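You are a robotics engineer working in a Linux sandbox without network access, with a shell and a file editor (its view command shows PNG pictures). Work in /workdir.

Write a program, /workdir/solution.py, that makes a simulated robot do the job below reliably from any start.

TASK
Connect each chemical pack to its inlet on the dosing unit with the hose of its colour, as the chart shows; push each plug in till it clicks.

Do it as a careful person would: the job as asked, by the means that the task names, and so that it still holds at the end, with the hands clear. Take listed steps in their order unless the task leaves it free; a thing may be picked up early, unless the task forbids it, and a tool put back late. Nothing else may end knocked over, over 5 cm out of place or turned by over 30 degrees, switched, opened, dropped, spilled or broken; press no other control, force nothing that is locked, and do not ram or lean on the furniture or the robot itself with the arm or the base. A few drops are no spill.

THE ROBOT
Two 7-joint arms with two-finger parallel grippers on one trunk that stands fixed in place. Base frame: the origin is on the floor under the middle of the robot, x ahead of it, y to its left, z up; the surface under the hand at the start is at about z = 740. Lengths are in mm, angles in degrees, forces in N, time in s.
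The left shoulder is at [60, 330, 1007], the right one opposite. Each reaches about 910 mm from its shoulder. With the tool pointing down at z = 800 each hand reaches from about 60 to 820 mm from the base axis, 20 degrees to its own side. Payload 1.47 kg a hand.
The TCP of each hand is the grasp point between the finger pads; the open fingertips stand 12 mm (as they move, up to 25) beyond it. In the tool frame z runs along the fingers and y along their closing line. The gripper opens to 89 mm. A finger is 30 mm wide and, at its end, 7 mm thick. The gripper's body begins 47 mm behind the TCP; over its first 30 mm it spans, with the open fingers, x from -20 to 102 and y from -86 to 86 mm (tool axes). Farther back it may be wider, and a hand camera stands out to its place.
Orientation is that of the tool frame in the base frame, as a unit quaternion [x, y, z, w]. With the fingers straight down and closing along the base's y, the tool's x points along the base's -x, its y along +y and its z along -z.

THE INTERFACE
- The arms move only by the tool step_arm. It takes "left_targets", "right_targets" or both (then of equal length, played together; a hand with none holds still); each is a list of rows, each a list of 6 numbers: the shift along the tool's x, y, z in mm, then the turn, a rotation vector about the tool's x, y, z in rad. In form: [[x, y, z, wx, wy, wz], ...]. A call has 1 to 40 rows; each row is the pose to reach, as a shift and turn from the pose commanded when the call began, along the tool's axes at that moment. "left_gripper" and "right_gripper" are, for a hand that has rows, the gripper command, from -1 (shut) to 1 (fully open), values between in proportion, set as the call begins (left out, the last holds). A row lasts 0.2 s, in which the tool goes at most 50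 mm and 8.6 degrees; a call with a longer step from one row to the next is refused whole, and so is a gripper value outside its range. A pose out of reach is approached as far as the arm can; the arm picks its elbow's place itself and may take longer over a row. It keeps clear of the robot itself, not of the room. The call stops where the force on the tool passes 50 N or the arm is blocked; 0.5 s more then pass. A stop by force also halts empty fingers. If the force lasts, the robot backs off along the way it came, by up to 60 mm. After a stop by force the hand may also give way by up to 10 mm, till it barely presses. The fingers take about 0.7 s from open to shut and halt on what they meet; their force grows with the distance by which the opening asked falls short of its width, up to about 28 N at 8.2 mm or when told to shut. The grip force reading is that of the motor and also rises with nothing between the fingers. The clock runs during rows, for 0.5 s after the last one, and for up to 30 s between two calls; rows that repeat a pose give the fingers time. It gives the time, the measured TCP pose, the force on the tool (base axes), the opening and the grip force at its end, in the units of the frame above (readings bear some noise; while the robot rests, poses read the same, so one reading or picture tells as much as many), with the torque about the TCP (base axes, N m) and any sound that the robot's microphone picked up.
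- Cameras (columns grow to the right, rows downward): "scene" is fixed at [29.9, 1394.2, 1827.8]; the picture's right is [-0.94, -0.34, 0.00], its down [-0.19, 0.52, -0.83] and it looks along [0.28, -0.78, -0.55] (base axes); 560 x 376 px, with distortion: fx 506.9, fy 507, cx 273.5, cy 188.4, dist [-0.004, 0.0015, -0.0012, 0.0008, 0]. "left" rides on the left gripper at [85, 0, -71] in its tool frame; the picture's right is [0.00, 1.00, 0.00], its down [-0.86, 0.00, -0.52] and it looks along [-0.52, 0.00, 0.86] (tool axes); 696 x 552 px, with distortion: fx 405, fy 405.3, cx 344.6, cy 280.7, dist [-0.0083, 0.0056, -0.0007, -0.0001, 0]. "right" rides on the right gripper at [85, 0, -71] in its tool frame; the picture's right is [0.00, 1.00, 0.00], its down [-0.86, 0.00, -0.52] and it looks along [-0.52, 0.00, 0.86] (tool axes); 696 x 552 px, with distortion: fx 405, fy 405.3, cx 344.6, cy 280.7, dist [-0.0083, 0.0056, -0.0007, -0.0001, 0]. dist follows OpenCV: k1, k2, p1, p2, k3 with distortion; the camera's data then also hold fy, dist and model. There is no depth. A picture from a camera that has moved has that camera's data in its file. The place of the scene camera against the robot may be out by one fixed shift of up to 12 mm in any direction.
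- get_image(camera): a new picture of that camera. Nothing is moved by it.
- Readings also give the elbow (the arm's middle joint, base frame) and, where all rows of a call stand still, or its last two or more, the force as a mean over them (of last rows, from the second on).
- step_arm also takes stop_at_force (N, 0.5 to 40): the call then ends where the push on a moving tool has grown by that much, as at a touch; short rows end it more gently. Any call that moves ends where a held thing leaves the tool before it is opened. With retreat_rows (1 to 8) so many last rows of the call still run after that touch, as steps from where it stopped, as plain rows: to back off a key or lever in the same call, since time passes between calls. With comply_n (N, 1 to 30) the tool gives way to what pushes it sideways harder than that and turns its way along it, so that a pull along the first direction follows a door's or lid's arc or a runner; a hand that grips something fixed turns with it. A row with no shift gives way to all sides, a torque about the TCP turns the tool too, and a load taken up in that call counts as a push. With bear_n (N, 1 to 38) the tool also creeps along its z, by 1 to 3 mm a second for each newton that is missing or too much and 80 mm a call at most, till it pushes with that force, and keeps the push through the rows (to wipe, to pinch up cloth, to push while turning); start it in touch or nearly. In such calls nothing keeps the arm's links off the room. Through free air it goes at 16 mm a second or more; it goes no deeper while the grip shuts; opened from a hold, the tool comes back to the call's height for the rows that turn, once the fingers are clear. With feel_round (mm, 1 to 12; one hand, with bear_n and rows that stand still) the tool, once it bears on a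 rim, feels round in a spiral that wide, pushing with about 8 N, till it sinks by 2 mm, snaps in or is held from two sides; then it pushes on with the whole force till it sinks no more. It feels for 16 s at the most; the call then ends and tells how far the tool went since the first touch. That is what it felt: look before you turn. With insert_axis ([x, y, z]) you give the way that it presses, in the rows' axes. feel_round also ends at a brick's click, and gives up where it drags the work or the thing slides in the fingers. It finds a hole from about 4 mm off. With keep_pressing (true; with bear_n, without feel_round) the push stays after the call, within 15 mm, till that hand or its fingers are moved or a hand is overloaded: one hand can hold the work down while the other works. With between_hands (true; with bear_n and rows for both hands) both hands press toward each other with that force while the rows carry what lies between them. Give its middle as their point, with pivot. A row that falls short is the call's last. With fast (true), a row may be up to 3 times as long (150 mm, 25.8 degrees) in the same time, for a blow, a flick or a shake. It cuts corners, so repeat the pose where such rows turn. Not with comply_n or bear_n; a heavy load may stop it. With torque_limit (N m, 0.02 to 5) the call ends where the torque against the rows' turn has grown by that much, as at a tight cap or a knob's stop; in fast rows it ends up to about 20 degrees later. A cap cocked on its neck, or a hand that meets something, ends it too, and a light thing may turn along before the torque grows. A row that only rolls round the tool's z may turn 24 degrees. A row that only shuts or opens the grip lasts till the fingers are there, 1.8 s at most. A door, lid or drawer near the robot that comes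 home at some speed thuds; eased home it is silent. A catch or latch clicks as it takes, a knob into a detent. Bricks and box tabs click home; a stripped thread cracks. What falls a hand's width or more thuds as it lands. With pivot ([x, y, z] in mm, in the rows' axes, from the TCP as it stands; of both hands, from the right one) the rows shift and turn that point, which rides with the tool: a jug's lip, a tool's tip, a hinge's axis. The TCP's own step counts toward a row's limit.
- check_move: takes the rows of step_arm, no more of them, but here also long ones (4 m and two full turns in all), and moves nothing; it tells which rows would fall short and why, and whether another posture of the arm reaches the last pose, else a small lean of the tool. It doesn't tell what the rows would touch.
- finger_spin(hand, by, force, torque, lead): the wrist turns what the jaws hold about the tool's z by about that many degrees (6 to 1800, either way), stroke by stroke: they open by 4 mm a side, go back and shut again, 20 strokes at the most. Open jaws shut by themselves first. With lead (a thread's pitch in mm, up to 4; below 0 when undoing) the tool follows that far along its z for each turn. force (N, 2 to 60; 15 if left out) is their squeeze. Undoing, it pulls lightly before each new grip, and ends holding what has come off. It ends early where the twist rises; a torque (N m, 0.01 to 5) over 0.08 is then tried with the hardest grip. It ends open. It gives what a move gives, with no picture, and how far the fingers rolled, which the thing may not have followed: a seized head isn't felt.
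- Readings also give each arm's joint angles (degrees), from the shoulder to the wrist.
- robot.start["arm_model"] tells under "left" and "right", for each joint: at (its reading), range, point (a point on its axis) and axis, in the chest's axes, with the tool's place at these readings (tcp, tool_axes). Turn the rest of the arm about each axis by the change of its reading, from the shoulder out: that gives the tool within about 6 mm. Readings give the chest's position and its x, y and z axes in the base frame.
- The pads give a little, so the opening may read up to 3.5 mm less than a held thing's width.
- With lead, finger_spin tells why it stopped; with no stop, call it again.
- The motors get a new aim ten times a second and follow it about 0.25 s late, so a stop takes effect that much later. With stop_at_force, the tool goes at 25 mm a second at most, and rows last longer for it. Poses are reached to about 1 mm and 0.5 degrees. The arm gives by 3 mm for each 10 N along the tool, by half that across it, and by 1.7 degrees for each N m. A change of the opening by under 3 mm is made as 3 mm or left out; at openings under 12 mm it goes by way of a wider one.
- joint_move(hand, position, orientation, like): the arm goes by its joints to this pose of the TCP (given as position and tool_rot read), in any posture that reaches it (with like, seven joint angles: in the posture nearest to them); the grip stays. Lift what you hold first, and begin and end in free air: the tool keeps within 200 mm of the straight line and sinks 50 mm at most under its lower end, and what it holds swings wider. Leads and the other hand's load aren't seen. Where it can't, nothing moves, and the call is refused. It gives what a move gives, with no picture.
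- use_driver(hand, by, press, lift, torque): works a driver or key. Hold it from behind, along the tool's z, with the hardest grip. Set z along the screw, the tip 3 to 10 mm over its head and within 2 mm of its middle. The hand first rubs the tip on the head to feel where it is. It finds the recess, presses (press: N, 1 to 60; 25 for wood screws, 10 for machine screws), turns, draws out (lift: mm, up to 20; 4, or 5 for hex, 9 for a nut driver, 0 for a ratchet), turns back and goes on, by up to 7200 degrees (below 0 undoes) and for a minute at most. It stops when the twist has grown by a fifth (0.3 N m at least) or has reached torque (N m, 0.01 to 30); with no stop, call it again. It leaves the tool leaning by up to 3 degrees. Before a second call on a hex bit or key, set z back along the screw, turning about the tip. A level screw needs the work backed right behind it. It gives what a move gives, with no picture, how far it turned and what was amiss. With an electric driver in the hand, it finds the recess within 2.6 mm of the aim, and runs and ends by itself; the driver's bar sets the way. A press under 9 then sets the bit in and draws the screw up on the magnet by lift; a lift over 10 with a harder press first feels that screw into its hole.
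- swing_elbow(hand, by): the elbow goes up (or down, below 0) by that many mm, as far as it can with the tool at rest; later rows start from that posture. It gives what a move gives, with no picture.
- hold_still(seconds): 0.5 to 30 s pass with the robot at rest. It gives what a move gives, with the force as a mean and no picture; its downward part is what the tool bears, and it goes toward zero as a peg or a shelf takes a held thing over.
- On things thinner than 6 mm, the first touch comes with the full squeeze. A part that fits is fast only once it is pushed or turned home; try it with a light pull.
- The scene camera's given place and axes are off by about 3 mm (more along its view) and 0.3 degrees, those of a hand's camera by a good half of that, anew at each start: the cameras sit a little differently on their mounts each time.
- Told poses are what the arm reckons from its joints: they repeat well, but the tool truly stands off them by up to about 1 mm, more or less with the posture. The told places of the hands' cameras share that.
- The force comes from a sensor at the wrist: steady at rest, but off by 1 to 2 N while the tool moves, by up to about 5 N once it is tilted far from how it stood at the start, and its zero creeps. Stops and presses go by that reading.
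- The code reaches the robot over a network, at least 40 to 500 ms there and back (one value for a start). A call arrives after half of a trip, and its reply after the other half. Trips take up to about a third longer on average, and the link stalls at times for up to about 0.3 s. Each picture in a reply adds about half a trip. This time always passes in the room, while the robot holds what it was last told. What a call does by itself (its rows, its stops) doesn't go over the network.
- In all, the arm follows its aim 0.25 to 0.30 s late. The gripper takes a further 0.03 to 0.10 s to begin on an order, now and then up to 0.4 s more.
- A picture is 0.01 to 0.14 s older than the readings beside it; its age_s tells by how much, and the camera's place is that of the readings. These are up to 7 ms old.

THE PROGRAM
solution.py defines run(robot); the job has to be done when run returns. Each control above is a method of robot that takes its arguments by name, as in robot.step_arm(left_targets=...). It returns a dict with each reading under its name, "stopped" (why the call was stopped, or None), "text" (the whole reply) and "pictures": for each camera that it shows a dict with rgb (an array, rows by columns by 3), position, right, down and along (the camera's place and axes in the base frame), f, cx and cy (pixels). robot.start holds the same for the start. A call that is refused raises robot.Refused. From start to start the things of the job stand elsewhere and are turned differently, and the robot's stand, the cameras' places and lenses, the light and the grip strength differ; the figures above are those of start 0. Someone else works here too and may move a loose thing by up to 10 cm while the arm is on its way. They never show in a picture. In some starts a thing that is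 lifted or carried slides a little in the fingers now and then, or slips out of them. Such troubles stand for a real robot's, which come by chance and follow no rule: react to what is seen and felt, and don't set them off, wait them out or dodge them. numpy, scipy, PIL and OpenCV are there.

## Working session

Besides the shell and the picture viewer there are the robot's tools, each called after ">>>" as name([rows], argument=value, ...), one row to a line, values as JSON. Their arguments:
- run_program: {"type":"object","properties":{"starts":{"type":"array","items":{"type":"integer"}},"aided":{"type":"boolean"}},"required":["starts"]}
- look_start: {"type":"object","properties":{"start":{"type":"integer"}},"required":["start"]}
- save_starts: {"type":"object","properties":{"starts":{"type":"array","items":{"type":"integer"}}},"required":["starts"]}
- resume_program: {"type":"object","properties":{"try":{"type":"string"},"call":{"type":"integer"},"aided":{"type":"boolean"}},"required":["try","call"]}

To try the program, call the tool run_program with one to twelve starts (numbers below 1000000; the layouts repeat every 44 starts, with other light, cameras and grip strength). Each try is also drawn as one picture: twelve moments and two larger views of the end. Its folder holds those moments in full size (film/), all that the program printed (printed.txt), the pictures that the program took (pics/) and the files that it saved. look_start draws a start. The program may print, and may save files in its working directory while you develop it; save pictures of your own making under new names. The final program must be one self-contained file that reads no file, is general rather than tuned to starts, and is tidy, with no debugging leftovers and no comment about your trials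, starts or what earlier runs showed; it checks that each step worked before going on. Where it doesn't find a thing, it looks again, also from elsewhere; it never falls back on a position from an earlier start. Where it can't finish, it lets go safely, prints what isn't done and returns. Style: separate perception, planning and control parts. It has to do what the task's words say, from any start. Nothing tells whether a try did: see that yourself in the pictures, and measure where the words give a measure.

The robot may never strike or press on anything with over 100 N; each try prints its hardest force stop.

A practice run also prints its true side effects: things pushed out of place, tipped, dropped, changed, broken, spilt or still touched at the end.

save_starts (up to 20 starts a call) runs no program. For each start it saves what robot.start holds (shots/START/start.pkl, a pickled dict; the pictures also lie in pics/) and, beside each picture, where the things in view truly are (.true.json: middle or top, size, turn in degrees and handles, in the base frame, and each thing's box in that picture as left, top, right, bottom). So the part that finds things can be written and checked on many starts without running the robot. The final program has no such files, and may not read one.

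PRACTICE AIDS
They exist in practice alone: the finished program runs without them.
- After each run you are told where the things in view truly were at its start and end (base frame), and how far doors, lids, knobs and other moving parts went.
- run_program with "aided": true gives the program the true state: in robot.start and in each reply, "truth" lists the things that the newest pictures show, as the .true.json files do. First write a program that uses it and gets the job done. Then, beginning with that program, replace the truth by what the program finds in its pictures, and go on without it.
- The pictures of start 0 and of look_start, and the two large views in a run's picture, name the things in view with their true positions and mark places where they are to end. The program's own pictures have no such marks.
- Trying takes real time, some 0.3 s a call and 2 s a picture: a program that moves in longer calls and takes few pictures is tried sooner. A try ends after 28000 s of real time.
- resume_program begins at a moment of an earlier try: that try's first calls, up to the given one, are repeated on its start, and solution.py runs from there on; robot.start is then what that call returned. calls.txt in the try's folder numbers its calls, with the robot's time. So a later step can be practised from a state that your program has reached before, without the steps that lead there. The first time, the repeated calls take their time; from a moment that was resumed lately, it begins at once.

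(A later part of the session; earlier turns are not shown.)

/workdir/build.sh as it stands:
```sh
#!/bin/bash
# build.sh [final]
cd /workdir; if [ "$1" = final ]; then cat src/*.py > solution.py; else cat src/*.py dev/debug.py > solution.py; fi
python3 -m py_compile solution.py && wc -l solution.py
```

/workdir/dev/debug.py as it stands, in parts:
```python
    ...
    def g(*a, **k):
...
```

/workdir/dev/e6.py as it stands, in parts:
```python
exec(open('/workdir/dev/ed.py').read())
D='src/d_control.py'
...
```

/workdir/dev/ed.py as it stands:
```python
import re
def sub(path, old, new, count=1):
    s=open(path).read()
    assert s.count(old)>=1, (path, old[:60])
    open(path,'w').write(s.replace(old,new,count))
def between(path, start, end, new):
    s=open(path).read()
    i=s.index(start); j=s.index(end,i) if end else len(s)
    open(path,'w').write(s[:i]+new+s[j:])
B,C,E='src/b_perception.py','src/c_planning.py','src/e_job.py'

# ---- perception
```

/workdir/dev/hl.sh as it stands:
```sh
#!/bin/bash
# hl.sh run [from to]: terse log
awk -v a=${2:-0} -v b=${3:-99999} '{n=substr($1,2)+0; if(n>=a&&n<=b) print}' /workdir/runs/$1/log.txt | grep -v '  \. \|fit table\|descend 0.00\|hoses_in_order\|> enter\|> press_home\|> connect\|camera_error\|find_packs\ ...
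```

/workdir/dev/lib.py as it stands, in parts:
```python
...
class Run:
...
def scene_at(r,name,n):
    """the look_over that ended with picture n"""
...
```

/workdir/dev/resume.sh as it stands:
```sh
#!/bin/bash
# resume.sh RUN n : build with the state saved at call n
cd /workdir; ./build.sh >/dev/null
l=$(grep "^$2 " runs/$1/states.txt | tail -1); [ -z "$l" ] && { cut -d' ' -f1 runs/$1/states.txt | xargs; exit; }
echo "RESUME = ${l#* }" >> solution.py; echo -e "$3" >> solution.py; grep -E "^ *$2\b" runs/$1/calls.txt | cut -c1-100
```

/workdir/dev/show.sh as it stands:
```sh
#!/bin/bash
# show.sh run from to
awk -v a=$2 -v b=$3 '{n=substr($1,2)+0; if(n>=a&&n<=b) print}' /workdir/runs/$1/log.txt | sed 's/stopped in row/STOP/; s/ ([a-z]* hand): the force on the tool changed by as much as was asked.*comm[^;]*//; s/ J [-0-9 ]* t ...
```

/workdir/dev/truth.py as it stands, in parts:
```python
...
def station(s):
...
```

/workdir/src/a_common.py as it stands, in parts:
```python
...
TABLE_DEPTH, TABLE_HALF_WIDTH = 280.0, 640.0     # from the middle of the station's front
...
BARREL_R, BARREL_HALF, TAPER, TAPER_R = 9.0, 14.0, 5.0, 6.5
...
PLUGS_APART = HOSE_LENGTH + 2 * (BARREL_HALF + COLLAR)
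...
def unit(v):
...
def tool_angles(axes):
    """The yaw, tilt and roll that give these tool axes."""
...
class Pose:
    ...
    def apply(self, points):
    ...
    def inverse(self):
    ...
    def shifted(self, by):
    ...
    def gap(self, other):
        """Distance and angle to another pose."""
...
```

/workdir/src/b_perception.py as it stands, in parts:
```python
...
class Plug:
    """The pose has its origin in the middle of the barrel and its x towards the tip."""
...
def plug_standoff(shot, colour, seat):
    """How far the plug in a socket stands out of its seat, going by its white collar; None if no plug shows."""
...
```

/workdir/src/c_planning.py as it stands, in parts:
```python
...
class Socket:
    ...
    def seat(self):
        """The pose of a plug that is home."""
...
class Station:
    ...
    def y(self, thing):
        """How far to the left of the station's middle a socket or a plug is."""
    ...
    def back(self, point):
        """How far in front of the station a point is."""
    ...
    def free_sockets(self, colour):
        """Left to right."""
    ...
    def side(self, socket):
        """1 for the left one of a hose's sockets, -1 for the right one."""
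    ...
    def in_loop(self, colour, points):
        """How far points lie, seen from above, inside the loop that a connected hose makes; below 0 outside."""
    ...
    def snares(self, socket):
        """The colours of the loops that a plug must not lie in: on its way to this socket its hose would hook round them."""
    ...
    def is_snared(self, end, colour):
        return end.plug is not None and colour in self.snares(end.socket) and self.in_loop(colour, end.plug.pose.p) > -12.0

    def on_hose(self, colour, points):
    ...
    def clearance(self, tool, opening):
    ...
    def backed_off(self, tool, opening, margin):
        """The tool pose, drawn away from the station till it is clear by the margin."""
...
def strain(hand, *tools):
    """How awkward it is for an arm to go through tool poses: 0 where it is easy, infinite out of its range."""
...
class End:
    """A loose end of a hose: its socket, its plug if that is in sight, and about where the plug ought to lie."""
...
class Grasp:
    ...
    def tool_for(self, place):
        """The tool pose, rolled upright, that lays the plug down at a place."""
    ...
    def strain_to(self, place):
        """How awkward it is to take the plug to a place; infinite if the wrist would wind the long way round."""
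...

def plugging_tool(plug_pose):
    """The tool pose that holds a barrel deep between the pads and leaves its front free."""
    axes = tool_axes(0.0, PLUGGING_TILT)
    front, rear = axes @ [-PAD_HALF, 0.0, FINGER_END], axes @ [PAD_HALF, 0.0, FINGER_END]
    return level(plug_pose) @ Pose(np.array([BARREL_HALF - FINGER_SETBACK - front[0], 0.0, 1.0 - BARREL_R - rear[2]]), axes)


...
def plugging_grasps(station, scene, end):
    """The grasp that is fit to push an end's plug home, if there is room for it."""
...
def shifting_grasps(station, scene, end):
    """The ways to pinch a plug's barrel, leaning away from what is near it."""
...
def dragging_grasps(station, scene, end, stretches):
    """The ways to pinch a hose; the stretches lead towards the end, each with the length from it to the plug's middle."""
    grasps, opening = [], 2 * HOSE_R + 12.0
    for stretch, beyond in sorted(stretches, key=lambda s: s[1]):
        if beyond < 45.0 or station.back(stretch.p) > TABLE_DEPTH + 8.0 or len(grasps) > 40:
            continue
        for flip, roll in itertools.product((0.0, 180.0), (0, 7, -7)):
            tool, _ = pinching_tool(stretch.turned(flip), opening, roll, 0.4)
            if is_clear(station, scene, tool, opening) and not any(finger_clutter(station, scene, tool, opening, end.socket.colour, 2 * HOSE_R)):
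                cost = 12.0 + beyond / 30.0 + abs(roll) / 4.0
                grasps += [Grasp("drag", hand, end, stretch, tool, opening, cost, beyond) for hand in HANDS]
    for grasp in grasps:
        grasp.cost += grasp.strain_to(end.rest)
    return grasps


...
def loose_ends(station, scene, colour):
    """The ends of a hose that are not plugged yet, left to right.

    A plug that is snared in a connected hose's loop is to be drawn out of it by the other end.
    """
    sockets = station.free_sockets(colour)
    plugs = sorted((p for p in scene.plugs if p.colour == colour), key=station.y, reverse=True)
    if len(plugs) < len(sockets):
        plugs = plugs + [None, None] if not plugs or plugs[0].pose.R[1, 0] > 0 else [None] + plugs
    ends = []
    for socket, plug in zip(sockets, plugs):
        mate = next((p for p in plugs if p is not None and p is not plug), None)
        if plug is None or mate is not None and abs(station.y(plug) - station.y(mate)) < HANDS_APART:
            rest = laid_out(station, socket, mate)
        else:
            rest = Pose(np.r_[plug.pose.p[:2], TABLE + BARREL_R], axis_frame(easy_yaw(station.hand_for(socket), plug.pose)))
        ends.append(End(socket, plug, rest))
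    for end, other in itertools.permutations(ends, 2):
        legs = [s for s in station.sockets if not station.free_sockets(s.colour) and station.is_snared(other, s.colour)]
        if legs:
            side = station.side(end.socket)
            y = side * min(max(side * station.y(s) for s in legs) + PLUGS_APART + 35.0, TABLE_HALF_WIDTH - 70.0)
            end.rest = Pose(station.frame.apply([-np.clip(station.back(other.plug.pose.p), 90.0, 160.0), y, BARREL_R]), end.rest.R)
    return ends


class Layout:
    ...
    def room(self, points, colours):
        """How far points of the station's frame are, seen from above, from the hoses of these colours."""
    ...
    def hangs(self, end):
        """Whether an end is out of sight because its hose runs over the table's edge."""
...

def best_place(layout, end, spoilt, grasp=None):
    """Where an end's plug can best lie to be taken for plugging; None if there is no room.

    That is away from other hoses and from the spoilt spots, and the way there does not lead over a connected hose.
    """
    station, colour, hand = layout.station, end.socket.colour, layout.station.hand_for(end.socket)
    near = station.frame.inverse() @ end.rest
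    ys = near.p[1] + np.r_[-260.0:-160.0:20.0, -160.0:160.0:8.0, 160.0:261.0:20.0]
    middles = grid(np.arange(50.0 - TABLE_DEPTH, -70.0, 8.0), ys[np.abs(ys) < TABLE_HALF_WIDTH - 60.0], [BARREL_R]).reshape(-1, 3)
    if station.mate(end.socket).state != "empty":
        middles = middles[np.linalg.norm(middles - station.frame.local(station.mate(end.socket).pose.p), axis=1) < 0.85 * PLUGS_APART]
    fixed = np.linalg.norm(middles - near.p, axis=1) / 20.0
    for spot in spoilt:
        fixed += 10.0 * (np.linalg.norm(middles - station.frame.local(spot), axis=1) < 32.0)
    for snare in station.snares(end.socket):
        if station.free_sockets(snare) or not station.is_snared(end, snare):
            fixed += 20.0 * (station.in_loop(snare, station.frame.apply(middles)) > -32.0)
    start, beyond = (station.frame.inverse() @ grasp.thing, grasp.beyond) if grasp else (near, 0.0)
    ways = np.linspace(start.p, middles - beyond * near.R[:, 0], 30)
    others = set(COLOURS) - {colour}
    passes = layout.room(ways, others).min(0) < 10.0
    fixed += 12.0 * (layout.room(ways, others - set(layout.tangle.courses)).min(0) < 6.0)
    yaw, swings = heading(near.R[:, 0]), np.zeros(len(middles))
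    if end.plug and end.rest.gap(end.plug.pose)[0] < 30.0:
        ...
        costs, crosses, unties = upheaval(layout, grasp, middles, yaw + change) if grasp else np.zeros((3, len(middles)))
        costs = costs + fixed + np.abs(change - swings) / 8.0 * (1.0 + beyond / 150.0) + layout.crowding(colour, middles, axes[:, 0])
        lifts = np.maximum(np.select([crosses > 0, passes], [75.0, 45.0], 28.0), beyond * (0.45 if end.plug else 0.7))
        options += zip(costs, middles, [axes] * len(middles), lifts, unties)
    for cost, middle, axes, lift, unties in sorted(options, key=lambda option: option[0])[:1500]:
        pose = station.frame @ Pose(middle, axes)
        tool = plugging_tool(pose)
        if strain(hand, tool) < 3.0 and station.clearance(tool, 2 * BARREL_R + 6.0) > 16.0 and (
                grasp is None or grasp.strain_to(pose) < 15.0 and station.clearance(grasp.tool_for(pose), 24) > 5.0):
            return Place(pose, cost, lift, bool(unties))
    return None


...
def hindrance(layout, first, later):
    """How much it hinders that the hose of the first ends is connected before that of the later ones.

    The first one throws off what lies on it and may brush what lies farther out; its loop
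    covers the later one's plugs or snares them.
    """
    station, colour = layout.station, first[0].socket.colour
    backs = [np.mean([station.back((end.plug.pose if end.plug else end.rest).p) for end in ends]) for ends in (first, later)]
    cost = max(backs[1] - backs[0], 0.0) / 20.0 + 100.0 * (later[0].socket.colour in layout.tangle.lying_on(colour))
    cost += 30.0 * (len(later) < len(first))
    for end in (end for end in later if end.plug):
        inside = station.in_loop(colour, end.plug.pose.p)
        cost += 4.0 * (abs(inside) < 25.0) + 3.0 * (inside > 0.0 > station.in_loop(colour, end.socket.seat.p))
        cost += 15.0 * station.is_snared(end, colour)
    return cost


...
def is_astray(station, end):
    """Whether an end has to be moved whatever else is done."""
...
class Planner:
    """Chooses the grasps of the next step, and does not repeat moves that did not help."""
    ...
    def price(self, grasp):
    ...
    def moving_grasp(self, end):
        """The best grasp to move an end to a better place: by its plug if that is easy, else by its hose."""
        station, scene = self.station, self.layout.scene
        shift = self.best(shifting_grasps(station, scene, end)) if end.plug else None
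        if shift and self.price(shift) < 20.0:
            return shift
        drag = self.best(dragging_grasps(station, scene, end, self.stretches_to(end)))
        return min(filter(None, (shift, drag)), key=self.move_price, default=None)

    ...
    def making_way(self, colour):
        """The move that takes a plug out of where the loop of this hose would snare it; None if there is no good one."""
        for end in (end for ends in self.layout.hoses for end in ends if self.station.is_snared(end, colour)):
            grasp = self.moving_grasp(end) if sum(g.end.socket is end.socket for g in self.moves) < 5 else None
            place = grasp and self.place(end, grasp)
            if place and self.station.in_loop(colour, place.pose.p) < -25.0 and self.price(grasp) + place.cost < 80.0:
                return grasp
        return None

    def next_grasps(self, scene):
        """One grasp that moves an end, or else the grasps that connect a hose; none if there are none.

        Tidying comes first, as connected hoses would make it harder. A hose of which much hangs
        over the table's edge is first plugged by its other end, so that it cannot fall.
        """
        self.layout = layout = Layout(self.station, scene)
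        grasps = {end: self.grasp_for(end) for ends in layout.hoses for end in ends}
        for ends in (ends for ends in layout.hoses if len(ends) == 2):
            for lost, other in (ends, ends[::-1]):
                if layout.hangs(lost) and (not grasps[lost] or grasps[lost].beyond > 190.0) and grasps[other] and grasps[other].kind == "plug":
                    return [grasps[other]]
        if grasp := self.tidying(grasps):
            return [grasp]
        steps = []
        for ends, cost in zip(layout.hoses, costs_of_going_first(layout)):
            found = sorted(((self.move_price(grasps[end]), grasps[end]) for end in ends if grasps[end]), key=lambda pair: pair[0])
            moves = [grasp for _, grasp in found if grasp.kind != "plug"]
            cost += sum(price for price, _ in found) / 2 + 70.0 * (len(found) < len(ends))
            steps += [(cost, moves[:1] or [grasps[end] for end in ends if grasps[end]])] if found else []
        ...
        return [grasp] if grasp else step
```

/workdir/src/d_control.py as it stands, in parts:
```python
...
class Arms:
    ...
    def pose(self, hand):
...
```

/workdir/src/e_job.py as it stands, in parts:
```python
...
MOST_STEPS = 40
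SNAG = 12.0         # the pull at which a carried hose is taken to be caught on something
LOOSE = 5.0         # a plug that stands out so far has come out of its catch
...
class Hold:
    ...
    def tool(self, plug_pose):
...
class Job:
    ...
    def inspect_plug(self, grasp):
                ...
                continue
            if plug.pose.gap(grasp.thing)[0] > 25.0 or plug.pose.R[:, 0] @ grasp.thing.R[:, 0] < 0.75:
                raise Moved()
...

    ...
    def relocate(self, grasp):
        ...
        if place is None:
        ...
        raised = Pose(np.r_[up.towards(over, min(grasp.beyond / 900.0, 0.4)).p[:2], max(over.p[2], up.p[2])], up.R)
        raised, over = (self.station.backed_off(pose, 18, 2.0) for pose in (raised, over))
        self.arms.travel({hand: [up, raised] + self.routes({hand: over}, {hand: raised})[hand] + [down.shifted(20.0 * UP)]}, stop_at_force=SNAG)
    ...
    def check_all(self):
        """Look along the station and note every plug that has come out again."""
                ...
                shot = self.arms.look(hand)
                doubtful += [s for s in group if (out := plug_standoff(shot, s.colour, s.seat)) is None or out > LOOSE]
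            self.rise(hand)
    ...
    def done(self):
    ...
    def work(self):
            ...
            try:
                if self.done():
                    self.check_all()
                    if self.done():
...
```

View /workdir/dev/m.png

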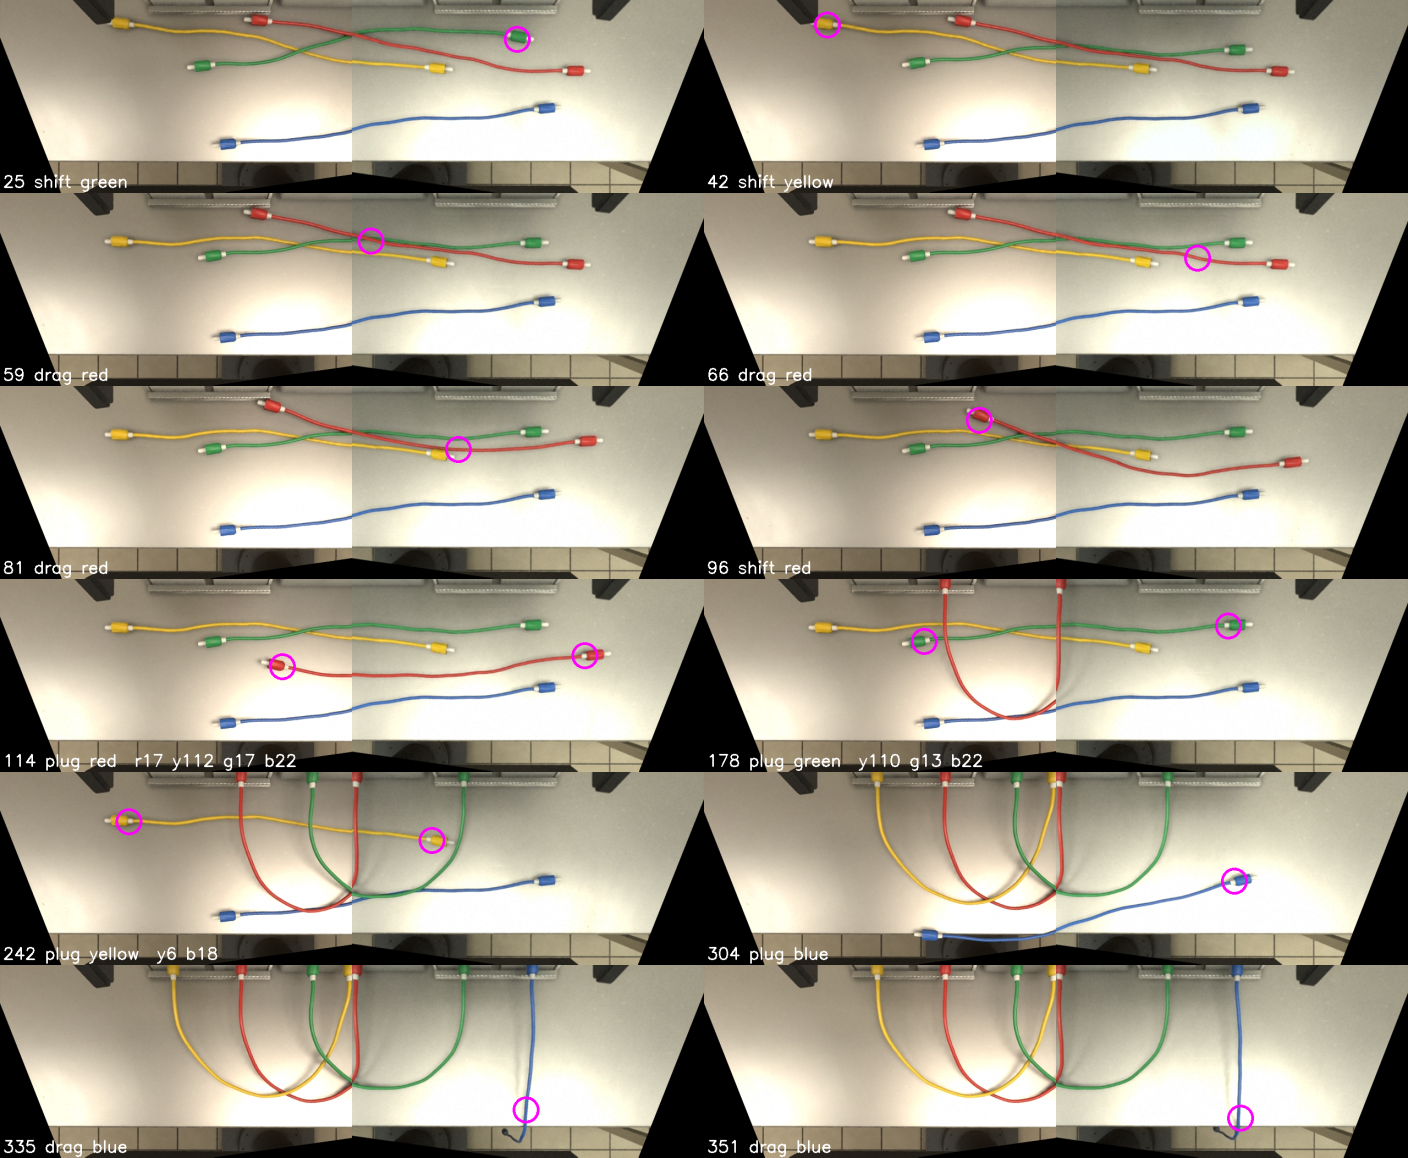

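```bash
cd /workdir && dev/show.sh 014_start13 335 346 150; dev/show.sh 014_start13 427 438 150; for r in 23 4; do n=$(grep -m1 'TROUBLE a move' runs/014_start$r/log.txt | cut -d' ' -f1 | tr -d '#'); echo == $r $n; dev/hl.sh 014_start$r $((n-14)) $n 200; dev/show.sh 014_start$r $((n-4)) $((n+4)) 150; done
```

```text
#335 < look_over Scene()
#335 tangle 
#335    . place blue inlet drag 34.55 (P(376.6 -119.0 749.0|85.1 0.0 0.0), 11.00, 237.46, False)
#335    . place blue inlet drag 34.55 (P(376.6 -119.0 749.0|85.1 0.0 0.0), 11.00, 237.46, False)
#335 < next_grasps (Grasp(drag blue right P(257.0 -356.8 765.9|-4.5 -0.0 0.0) c26.5 b339))
#336    . r 8 P(281.0 -358.5 847.9|-4.5 -12.2 0.2) F [-0.4 0.8 0.5] o18.8 t673/824  
#337 < inspect_hose Grasp(drag blue right P(257.9 -350.8 765.9|0.9 -0.0 0.0) c26.7 b340)
#337    . place blue inlet drag 40.71 (P(376.6 -119.0 749.0|85.1 0.0 0.0), 11.00, 237.82, False)
#338    . r 3 P(257.6 -350.6 825.0|0.6 0.2 -0.3) F [-0.4 0.5 0.3] o18.8 t675/826  
#339    . r 11 P(257.8 -350.7 773.3|0.8 -0.0 -0.1) F [-0.2 0.3 0.5] o18.8 t678/829  
#340    . r 6 P(258.3 -350.8 765.9|0.8 0.1 -0.1) F [-0.5 0.3 0.0] o18.8 t680/830  
#340 < descend 0.00
#341    . r 3 P(258.3 -350.9 765.9|0.8 0.1 -0.1) F [-0.5 0.3 0.2] o4.8 t681/832  
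#342    . r 20 P(277.4 -369.6 897.1|0.8 -0.0 -0.1) F [6.9 0.7 -5.2] o4.8 t688/841 STOP 4
#342 TROUBLE a move through the air was stopped
#342 > make_safe ()
#343    . r 20 P(274.4 -369.7 801.4|0.8 0.1 -0.1) F [-1.2 0.2 -0.1] o4.8 t693/847  
#344    . r 6 P(277.3 -369.3 775.4|0.8 -0.0 -0.1) F [-1.3 0.3 0.7] o4.8 t695/850  
#345    . r 6 P(277.6 -369.5 766.9|0.7 -0.0 -0.1) F [-1.3 -0.1 1.0] o4.8 t697/852  
#345 < descend 0.00
#346    . r 3 P(277.5 -369.3 767.0|0.8 -0.0 -0.1) F [-0.3 -0.1 0.3] o28.0 t698/854  
#427 < inspect_hose Grasp(drag blue right P(262.9 -382.8 767.7|16.9 -0.0 7.0) c28.6 b343)
#427    . place blue inlet drag 54.57 (P(376.6 -119.0 749.0|85.1 0.0 0.0), 11.00, 240.41, False)
#428    . r 3 P(265.8 -390.8 828.0|16.8 -0.1 6.9) F [-0.5 0.2 0.7] o18.4 t872/1047  
#429    . r 11 P(263.2 -384.1 776.1|16.9 -0.3 6.8) F [-0.6 0.3 0.6] o18.4 t875/1050  
#430    . r 6 P(263.0 -383.2 768.0|16.9 -0.1 6.9) F [-0.6 0.1 0.1] o18.4 t877/1052  
#430 < descend 0.00
#431    . r 3 P(263.3 -382.5 768.0|17.0 0.1 7.2) F [-0.8 0.2 0.6] o5.6 t880/1054  
#432    . r 20 P(321.0 -437.7 1015.8|-55.9 0.1 2.5) F [-0.7 0.6 -0.2] o5.6 t893/1070  pop
#432 HEARD pop
#433    . r 14 P(347.2 -460.4 794.4|-94.6 -0.2 -0.0) F [-0.7 0.3 0.3] o5.6 t905/1083  
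#434    . r 3 P(346.8 -460.6 782.4|-95.1 -0.1 -0.1) F [-0.3 0.1 0.4] o5.6 t906/1085  
#435    . r 6 P(346.8 -461.0 775.0|-95.1 -0.1 -0.1) F [-0.2 0.3 0.4] o5.6 t908/1087  
#435 < descend 0.00
#436    . r 3 P(347.5 -461.0 775.0|-94.9 -0.1 -0.1) F [-0.5 0.4 0.1] o27.6 t910/1089  
#437    . r 5 P(347.1 -460.8 834.5|-94.9 -0.2 -0.0) F [-0.5 0.3 0.1] o27.6 t912/1091  
#438    . r 6 P(347.2 -460.2 1029.9|-95.1 -0.1 0.1) F [-0.3 0.2 0.1] o27.6 t914/1093  thud, thud
#438 HEARD thud, thud
== 23 335
#335 TROUBLE a move through the air was stopped
#335 > make_safe ()
#335 > bring_back ()
#331    . r 1 P(347.2 -523.3 830.3|-77.3 26.1 -0.2) F [0.0 -0.4 0.1] o24.3 t613/734  
#332    . r 11 P(346.8 -523.6 778.9|-77.2 25.8 -0.1) F [0.1 -0.1 0.4] o24.3 t615/739  
#333    . r 6 P(347.5 -523.7 770.3|-77.4 25.8 -0.1) F [0.1 -0.1 0.3] o24.3 t617/741  
#333 < descend 0.00
#334    . r 3 P(347.6 -523.7 770.5|-77.4 25.8 -0.1) F [0.0 -0.1 0.8] o17.5 t619/744  
#334 > connect ()
#335    . l 19 P(321.7 -7.2 919.6|43.4 26.1 -0.1) F [4.1 0.4 -4.8] o17.5 t627/765 STOP 9
#335    . r 19 P(310.6 -481.1 924.4|-56.5 26.1 0.1) F [0.1 -0.3 0.0] o17.5 t627/765 STOP 9
#335 TROUBLE a move through the air was stopped
#335 > make_safe ()
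#335 > bring_back ()
#336    . l 7 P(358.5 3.6 796.9|58.6 25.7 0.2) F [0.3 -0.3 -1.0] o17.5 t634/781  
#336    . r 7 P(347.4 -520.0 795.5|-76.6 25.8 0.1) F [0.2 -0.3 0.2] o17.5 t634/781  
#337    . l 4 P(359.8 3.4 779.7|58.5 25.7 0.0) F [0.0 -0.6 -0.6] o17.5 t635/784  
#338    . l 6 P(359.0 3.3 772.0|58.5 25.7 0.0) F [0.2 -0.5 -0.8] o17.5 t637/786  
#338 < descend 0.00
#339    . l 3 P(358.9 3.4 771.9|58.9 25.7 0.1) F [0.1 -0.5 -0.6] o27.7 t638/788  
== 4 56
#43 TROUBLE the green hose cannot be pinched there
#43 > make_safe ()
#44 > unwind (right)
#48 < look_over Scene(r:404,158/101 y:469,261/89 g:520,199/96 b:383,-135/-90 y:429,-315/-88 g:579,-376/-84 b:397,443/89 r:472,-407/-101)
#48 tangle r/y@-43
#48 < next_grasps ((drag green right P(545 -25 765|-83 -0 0) c23 b352))
#51 < inspect_hose (drag green right P(539 -0 767|-80 -0 7) c26 b377)
#56 TROUBLE a move through the air was stopped
#56 > make_safe ()
#52    . r 3 P(533.5 -3.8 827.5|-80.6 0.2 6.9) F [0.5 -1.3 0.4] o18.4 t76/87  
#53    . r 11 P(538.2 0.9 774.3|-80.5 0.2 6.9) F [0.2 -0.6 -0.4] o17.9 t79/88  
#54    . r 5 P(539.6 -0.7 768.1|-79.9 0.0 6.9) F [0.0 0.0 0.0] o18.4 t80/90  
#54 < descend 0.00
#55    . r 3 P(539.5 -0.7 768.1|-79.9 0.0 6.9) F [-0.2 -0.1 0.0] o3.7 t82/91  
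#56    . r 11 P(464.7 -3.6 843.9|-80.3 -0.0 0.0) F [-0.2 0.1 -0.9] o0.0 t95/108 STOP 10 (right hand): the held thing left the tool; the commanded pose
#56 TROUBLE a move through the air was stopped
#56 > make_safe ()
#57    . r 3 P(465.0 -4.0 843.7|-80.3 -0.0 0.0) F [-0.1 -0.5 -0.5] o28.1 t97/110  
#58    . r 5 P(464.3 -4.3 903.9|-80.3 0.0 0.2) F [0.0 -0.2 -0.2] o28.1 t98/111  
#59    . r 4 P(464.7 -3.9 1030.5|-80.3 -0.1 0.1) F [-0.2 -0.1 -0.6] o28.1 t100/112  
#60    . l 14 P(482.0 240.1 1070.1|7.4 -14.8 0.2) F [0.1 0.2 0.8] o88.8 t103/113  
#60    . r 14 P(477.6 -219.3 1069.5|-8.4 -14.9 0.1) F [-0.1 -0.2 -0.5] o88.8 t103/113  
```

```bash
cd /workdir && dev/hl.sh 014_start23 0 9999 170 | grep -v 'held\|hole\|push\|tangle' | head -50; python3 dev/seq.py 014_start23 0 12
```

```text
#24 < look_over Scene(y:386,271/91 b:272,257/98 g:477,-177/-72 y:396,-310/-89 r:480,147/72 b:352,-318/-83 g:408,395/89 r:411,-422/-88)
#24 < next_grasps ((shift green right P(464 -171 771|-72 -0 25) c5 b0))
#28 TROUBLE the green plug is hemmed in
#28 > make_safe ()
#32 < look_over Scene(y:386,271/91 b:272,257/98 g:477,-177/-72 y:396,-310/-89 r:480,147/72 b:352,-318/-82 g:408,395/89 r:411,-422/-88)
#32 < next_grasps ((shift green right P(464 -171 771|-72 -0 25) c5 b0))
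#43 < descend 0.59
#49 < look_over Scene(y:386,271/91 b:272,257/98 g:354,-180/-94 r:480,147/72 y:396,-310/-88 b:351,-318/-82 g:408,397/91 r:411,-422/-89)
#49 < next_grasps ((drag red left P(430 19 765|67 -0 0) c16 b137))
#52 < inspect_hose (drag red left P(425 -0 765|73 -0 0) c17 b157)
#65 < look_over Scene(r:365,147/83 y:386,271/91 b:272,258/98 g:354,-180/-96 b:352,-318/-82 g:408,397/90 y:395,-310/-89 r:420,-424/-85)
#65 order r12 y205 g112 b20
#65 < next_grasps ((plug red left P(363 134 770|82 25 0) c0 b0), (plug red right P(418 -411 770|-84 25 0) c0 b0))
#130 < look_over Scene(y:386,271/91 b:272,258/98 g:354,-180/-95 y:394,-310/-89 b:351,-318/-82 g:408,397/91)
#130 order y104 g7 b19
#130 < next_grasps ((plug green left P(407 384 770|90 26 0) c0 b0), (plug green right P(354 -167 770|-95 26 0) c0 b0))
#189 < look_over Scene(y:385,271/91 b:272,257/98 y:394,-310/-89 b:351,-318/-82)
#189 order y4 b19
#189 < next_grasps ((plug yellow left P(385 258 770|90 26 0) c0 b0), (plug yellow right P(394 -297 770|-88 26 0) c0 b0))
#252 < look_over Scene(b:296,257/85 b:352,-318/-82)
#252 < next_grasps ((shift blue right P(351 -317 767|-82 0 0) c0 b0))
#266 > unwind (right)
#270 < look_over Scene(b:348,-565/-82 b:332,14/88)
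#270 order b0
#270 < next_grasps ((drag blue right P(329 -36 765|-95 -0 0) c13 b51))
#273 < inspect_hose (drag blue right P(324 -65 765|-97 -0 0) c14 b80)
#287 < look_over Scene(b:370,20/-120 b:349,-537/-79)
#287 order b0
#287 < next_grasps ((plug blue left P(376 31 770|-119 25 0) c4 b0), (plug blue right P(346 -524 770|-78 25 0) c0 b0))
#292 MOVED
#292 > make_safe ()
#293 > unwind (left)
#297 < look_over Scene(b:370,20/-120 b:349,-537/-79)
#297 order b0
#297 < next_grasps ((plug blue left P(375 31 770|-119 25 0) c4 b0), (plug blue right P(346 -524 770|-78 25 0) c0 b0))
#302 MOVED
#302 > make_safe ()
#303 > unwind (left)
#307 < look_over Scene(b:370,20/-119 b:349,-537/-79)
#307 order b0
#307 < next_grasps ((plug blue left P(376 31 770|-119 25 0) c4 b0), (plug blue right P(346 -524 770|-78 25 0) c0 b0))
#312 MOVED
#312 > make_safe ()
#313 > unwind (left)
#317 < look_over Scene(b:367,18/60 b:349,-537/-79)
#317 order b0
#317 < next_grasps ((plug blue left P(360 7 770|59 25 0) c0 b0), (plug blue right P(346 -524 770|-78 25 0) c0 b0))
#335 TROUBLE a move through the air was stopped
#335 > make_safe ()
#335 > bring_back ()
```

View /workdir/dev/m.png

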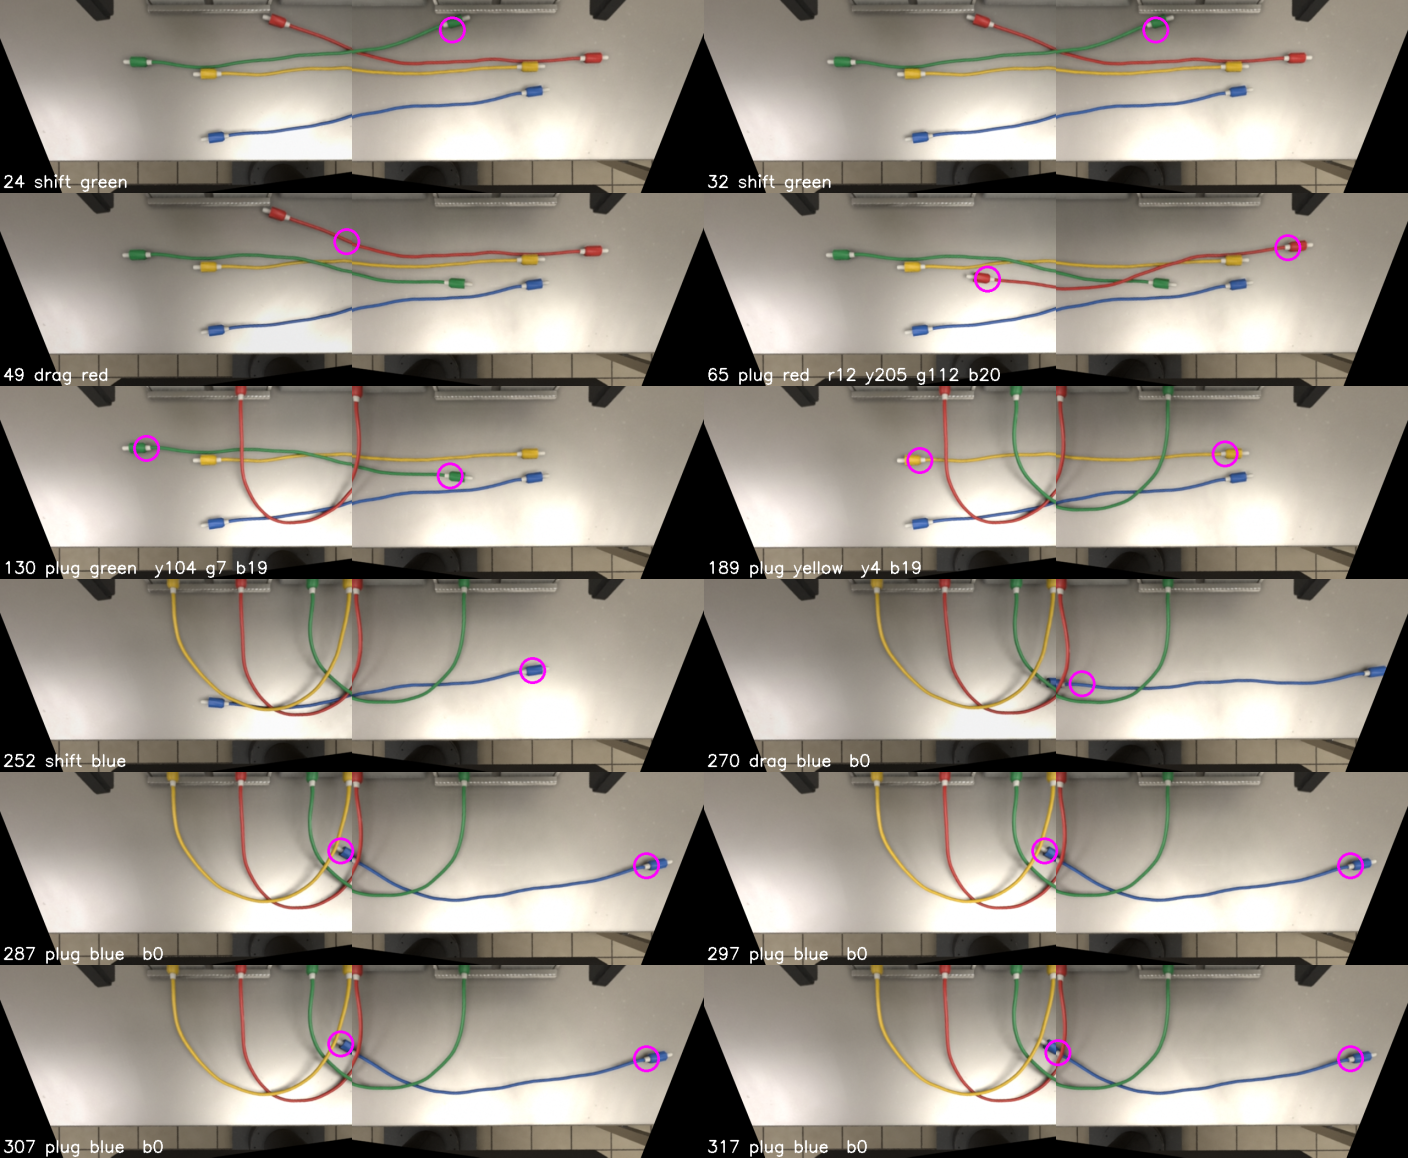

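```bash
cd /workdir && cat > dev/e7.py <<'EOF'
exec(open('/workdir/dev/ed.py').read())
sub(E,"SNAG = 12.0 ","SNAG = 7.0  ")
sub(C,'''        return end.plug is not None and colour in self.snares(end.socket) and self.in_loop(colour, end.plug.pose.p) > -12.0
''','''        """Whether an end's plug lies in such a loop, or so near to a loop to come that it may get into it."""
        margin = -22.0 if self.free_sockets(colour) else 5.0
        return end.plug is not None and colour in self.snares(end.socket) and self.in_loop(colour, end.plug.pose.p) > margin
''')
between(C,"        if legs:\n","    return ends",'''        side = station.side(end.socket)
        out = max([side * station.y(s) + PLUGS_APART + 25.0 for s in legs], default=np.inf)
        if out < TABLE_HALF_WIDTH - 70.0:
            end.rest = Pose(station.frame.apply([-np.clip(station.back(other.plug.pose.p), 90.0, 160.0), side * out, BARREL_R]), end.rest.R)
''')
sub(C,"is to be drawn out of it by the other end.","is to be drawn out of it by the other end, if there is room.")
sub(C,"        cost += 15.0 * station.is_snared(end, colour)\n","        cost += 8.0 * station.is_snared(end, colour) + max(station.back(end.plug.pose.p) - TABLE_DEPTH + 65.0, 0.0) / 4.0\n")
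sub(C,"may brush what lies farther out; its loop","may brush what lies farther out over the edge; its loop")
sub(C,'''        """The move that takes a plug out of where the loop of this hose would snare it; None if there is no good one."""
        for end in (end for ends in self.layout.hoses for end in ends if self.station.is_snared(end, colour)):
            grasp = self.moving_grasp(end) if sum(g.end.socket is end.socket for g in self.moves) < 5 else None
            place = grasp and self.place(end, grasp)
            if place and self.station.in_loop(colour, place.pose.p) < -25.0 and self.price(grasp) + place.cost < 80.0:
                return grasp
        return None
''','''        """The move that saves a plug from being snared by this hose or brushed over the edge; None if there is no good one."""
        def endangered(end):
            return self.station.is_snared(end, colour) or end.plug and self.station.back(end.plug.pose.p) > TABLE_DEPTH - 44.0

        for end in (end for ends in self.layout.hoses for end in ends if end.socket.colour != colour and endangered(end)):
            grasp = self.moving_grasp(end) if sum(g.end.socket is end.socket for g in self.moves) < 5 else None
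            place = grasp and self.place(end, grasp)
            if place and not endangered(End(end.socket, Plug(end.plug.colour, place.pose, 1.0), end.rest)) and self.price(grasp) + place.cost < 80.0:
                return grasp
        return None
''')
sub(C,"    fixed = np.linalg.norm(middles - near.p, axis=1) / 20.0\n","    fixed = np.linalg.norm(middles - near.p, axis=1) / 20.0 + np.maximum(85.0 - TABLE_DEPTH - middles[:, 0], 0.0) / 10.0\n")
sub(C,"                cost = 12.0 + beyond / 30.0 + abs(roll) / 4.0\n","                cost = 12.0 + beyond / 30.0 + abs(roll) / 4.0 + max(station.back(stretch.p) + 22.0 - TABLE_DEPTH, 0.0) / 4.0\n")
sub(C,"layout.hangs(lost) and (not grasps[lost] or grasps[lost].beyond > 190.0) and","layout.hangs(lost) and not grasps[lost] and")
sub(C,"""A hose of which much hangs
        over the table's edge is first plugged by its other end, so that it cannot fall.""","""A hose that hangs over the
        table's edge and cannot be pulled in is first plugged by its other end, so that it cannot fall.""")
sub(C,'''def plugging_tool(plug_pose):''','''def tethered(station, grasp, tool):
    """The tool pose, drawn in towards the hose's other end if that is plugged and the hose would not reach."""
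    mate = station.mate(grasp.end.socket)
    span = (tool @ grasp.tool.inverse() @ grasp.thing).p - mate.seat.p
    reach = max(0.85 * (PLUGS_APART - grasp.beyond), 0.93 * mate.seat.gap(grasp.thing)[0])
    return tool if mate.state == "empty" else tool.shifted(min(reach - np.linalg.norm(span), 0.0) * unit(span))


def plugging_tool(plug_pose):''')
sub(C,"grasp is None or grasp.strain_to(pose) < 15.0 and station.clearance(grasp.tool_for(pose), 24) > 5.0):","grasp is None or grasp.strain_to(pose) < 15.0 and can_lay(station, grasp, grasp.tool_for(pose))):")
sub(C,'''def best_place(''','''def can_lay(station, grasp, tool):
    return station.clearance(tool, 24) > 5.0 and tethered(station, grasp, tool).gap(tool)[0] < 1.0


def best_place(''')
sub(E,"raised, over = (self.station.backed_off(pose, 18, 2.0) for pose in (raised, over))","raised, over = (self.station.backed_off(tethered(self.station, grasp, pose), 18, 2.0) for pose in (raised, over))")
sub(E,"if plug.pose.gap(grasp.thing)[0] > 25.0 or plug.pose.R[:, 0] @ grasp.thing.R[:, 0] < 0.75:","if plug.pose.gap(grasp.thing)[0] > 25.0:")
sub(E,'''doubtful += [s for s in group if (out := plug_standoff(shot, s.colour, s.seat)) is None or out > LOOSE]''','''doubtful += [s for s in group if s.state == "clicked" and (plug_standoff(shot, s.colour, s.seat) or np.inf) > LOOSE]''')
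sub(E,'''(plug_standoff(shot, s.colour, s.seat) or np.inf) > LOOSE]''','''((out := plug_standoff(shot, s.colour, s.seat)) is None or out > LOOSE)]''')
sub(E,'''                if self.done():
                    self.check_all()''','''                if self.done() or idle == 2:
                    self.check_all()''')
EOF
python3 dev/e7.py && grep -n "^class Plug" -A8 src/b_perception.py && python3 dev/t4.py 014_start13:6 014_start13:8 014_start13:9 014_start13:10 014_start23:3 014_start23:6; dev/resume.sh 014_start13 0
```

```text
332:class Plug:
333-    """The pose has its origin in the middle of the barrel and its x towards the tip."""
334-    colour: str
335-    pose: Pose
336-    quality: float
337-
338-
339-def plug_outline(shot, pose):
340-    """Points of a plug where its colour ends in a picture, and the outward normals there."""
014_start13:6  [('shift', 'yellow', 'right')] 0.6 s
014_start13:8  [('shift', 'yellow', 'right')] 0.3 s
014_start13:9  bL:d33+11 [('drag', 'blue', 'right')] 0.3 s
014_start13:10  bL:d35+11 [('drag', 'blue', 'right')] 0.2 s
014_start23:3  yL:s10+9 yR:s10+13 [('shift', 'yellow', 'right')] 0.6 s
014_start23:6  bL:s19+999 [('shift', 'blue', 'right')] 1.4 s
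21 38 55 63 77 92 110 174 238 300 331 348 364 380 393 406 422 437 441 444 447
```

View /workdir/dev/m.png

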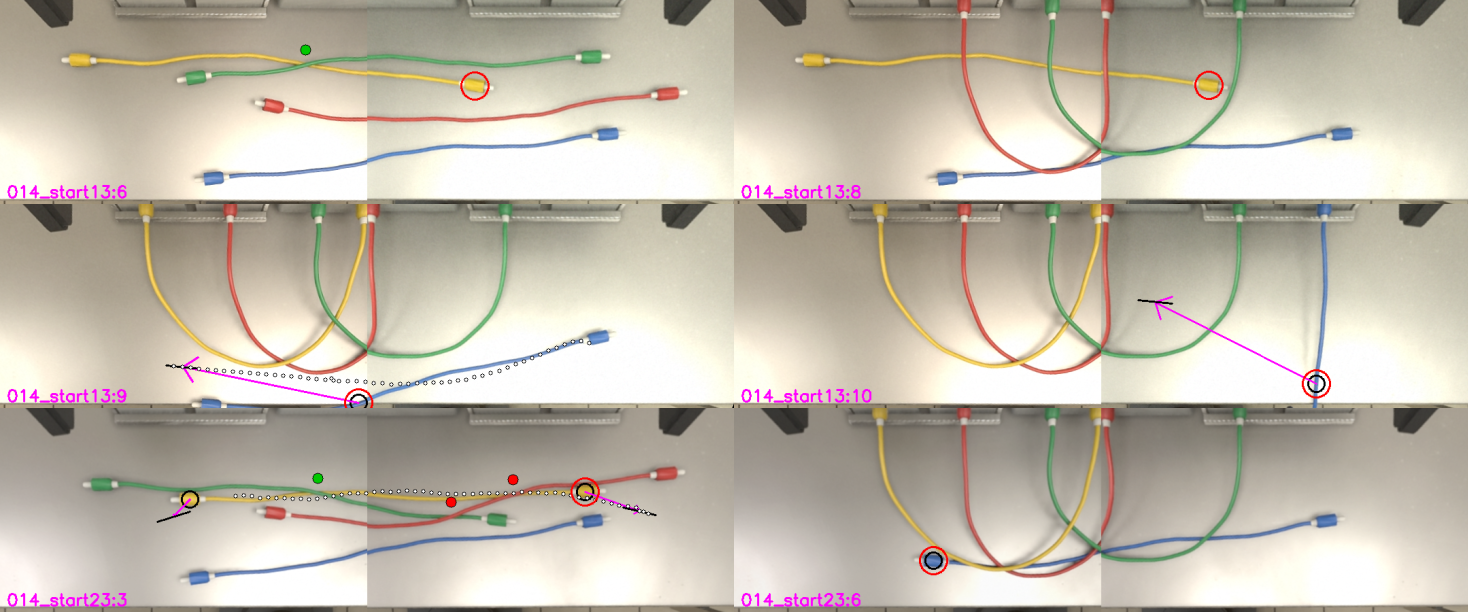

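```bash
cd /workdir && python3 - <<'EOF'
exec(open('/workdir/dev/lib.py').read())
name='014_start23'; r=Run(name); st,sc=scene_at(r,name,252); pl=Planner(st); pl.next_grasps(sc)
e=pl.layout.hoses[0][0]; print(e.plug.pose.p,e.rest.p,is_astray(st,e),len(plugging_grasps(st,sc,e)))
for g in sorted(shifting_grasps(st,sc,e),key=lambda g:g.cost)[:8]: print(g.hand,np.round(g.tool.p),np.round(tool_angles(g.tool.R)),round(g.cost,1),strain(g.hand,g.tool),g.strain_to(e.rest))
EOF
```

```text
[296.31803035 257.39050014 749.00602615] [296.31803035 257.39050014 749.        ] False 0
right [286. 259. 772.] [-95.   1.  25.] 10.6 2.585932717361873 5.1598377187443525
left [296. 258. 768.] [85. -1.  0.] 40.0 0.0 0.0
left [300. 257. 769.] [85. -1. 10.] 41.1 0.0 0.0
left [296. 258. 773.] [85. -1.  0.] 41.8 0.0 0.0
left [303. 257. 771.] [85. -1. 18.] 42.4 0.0 0.0
left [307. 257. 772.] [85. -1. 25.] 43.4 0.0 0.0
left [293. 258. 769.] [ 85.  -1. -10.] 43.7 2.56657605888255 2.56657605888255
right [296. 258. 768.] [-95.   1.   0.] 47.2 2.576201803919245 5.150106805301725
```

```bash
cd /workdir && python3 - <<'EOF'
exec(open('/workdir/dev/ed.py').read())
sub(C,"        if shift and self.price(shift) < 20.0:\n","        if shift and self.price(shift) < 20.0 and self.place(end, shift):\n")
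sub(C,"        if station.free_sockets(snare) or not station.is_snared(end, snare):","        if station.free_sockets(snare) or station.mate(end.socket).state == \"empty\" and not station.is_snared(end, snare):")
EOF
python3 dev/t4.py 014_start13:10 014_start23:6; dev/resume.sh 014_start13 331
```

```text
014_start13:10  bL:d35+0 [('drag', 'blue', 'right')] 0.2 s
014_start23:6  bL:d30+18 [('drag', 'blue', 'right')] 3.1 s
331 664.0 s step_arm
```

>>> resume_program(try="014_start13", call=331)

```text
start 13: the program ran to its end; ended at 1410 s after 292 calls; force stops 0; side effects: none; picture: runs/015_start13/film.png
truly, at the start (base frame, mm): red hose middle [434.0, -155.0, 745.0]; red hose plug middle [483.0, 134.0, 749.0], turned -139.0 degrees; red hose plug middle [392.0, -444.0, 749.0], turned 64.0 degrees; blue hose middle [292.0, -102.0, 744.0]; blue hose plug middle [261.0, 189.0, 749.0], turned 177.0 degrees; blue hose plug middle [325.0, -393.0, 749.0], turned 22.0 degrees; green hose middle [445.0, -53.0, 745.0]; green hose plug middle [401.0, 235.0, 749.0], turned -44.0 degrees; green hose plug middle [452.0, -343.0, 749.0], turned -3.0 degrees; yellow hose middle [438.0, 91.0, 744.0]; yellow hose plug middle [477.0, 380.0, 749.0], turned 154.0 degrees; yellow hose plug middle [396.0, -198.0, 749.0], turned 135.0 degrees; detergent pack middle [585.0, 165.0, 825.0], turned -90.0 degrees; sanitiser pack middle [585.0, -245.0, 825.0], turned -90.0 degrees; descaler pack middle [585.0, 275.0, 825.0], turned -90.0 degrees; rinse aid pack middle [585.0, -355.0, 825.0], turned -90.0 degrees
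truly, at the end (base frame, mm): red hose middle [357.0, 44.0, 767.0]; red hose plug middle [500.0, 165.0, 790.0], turned -67.0 degrees; red hose plug middle [499.0, -70.0, 790.0], turned -139.0 degrees; blue hose middle [362.0, -219.0, 776.0]; blue hose plug middle [499.0, -352.0, 790.0], turned 89.0 degrees; blue hose plug middle [499.0, -130.0, 790.0], turned 107.0 degrees; green hose middle [364.0, -98.0, 765.0]; green hose plug middle [499.0, 50.0, 790.0], turned 74.0 degrees; green hose plug middle [500.0, -244.0, 790.0], turned 178.0 degrees; yellow hose middle [361.0, 130.0, 766.0]; yellow hose plug middle [500.0, 275.0, 790.0], turned 22.0 degrees; yellow hose plug middle [499.0, -10.0, 790.0], turned -161.0 degrees; sanitiser pack middle [586.0, -245.0, 825.0], turned -90.0 degrees; rinse aid pack middle [585.0, -354.0, 825.0], turned -91.0 degrees; detergent pack middle [586.0, 165.0, 825.0], turned -90.0 degrees; descaler pack middle [586.0, 275.0, 825.0], turned -90.0 degrees
Trying anew: a move through the air was stopped
Trying anew: a move through the air was stopped
Trying anew: a move through the air was stopped
Trying anew: a move through the air was stopped
Trying anew: a move through the air was stopped
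Trying anew: the blue hose cannot be pinched there
All four hoses are connected; all eight plugs clicked.
calls 292 real 1584 s
```

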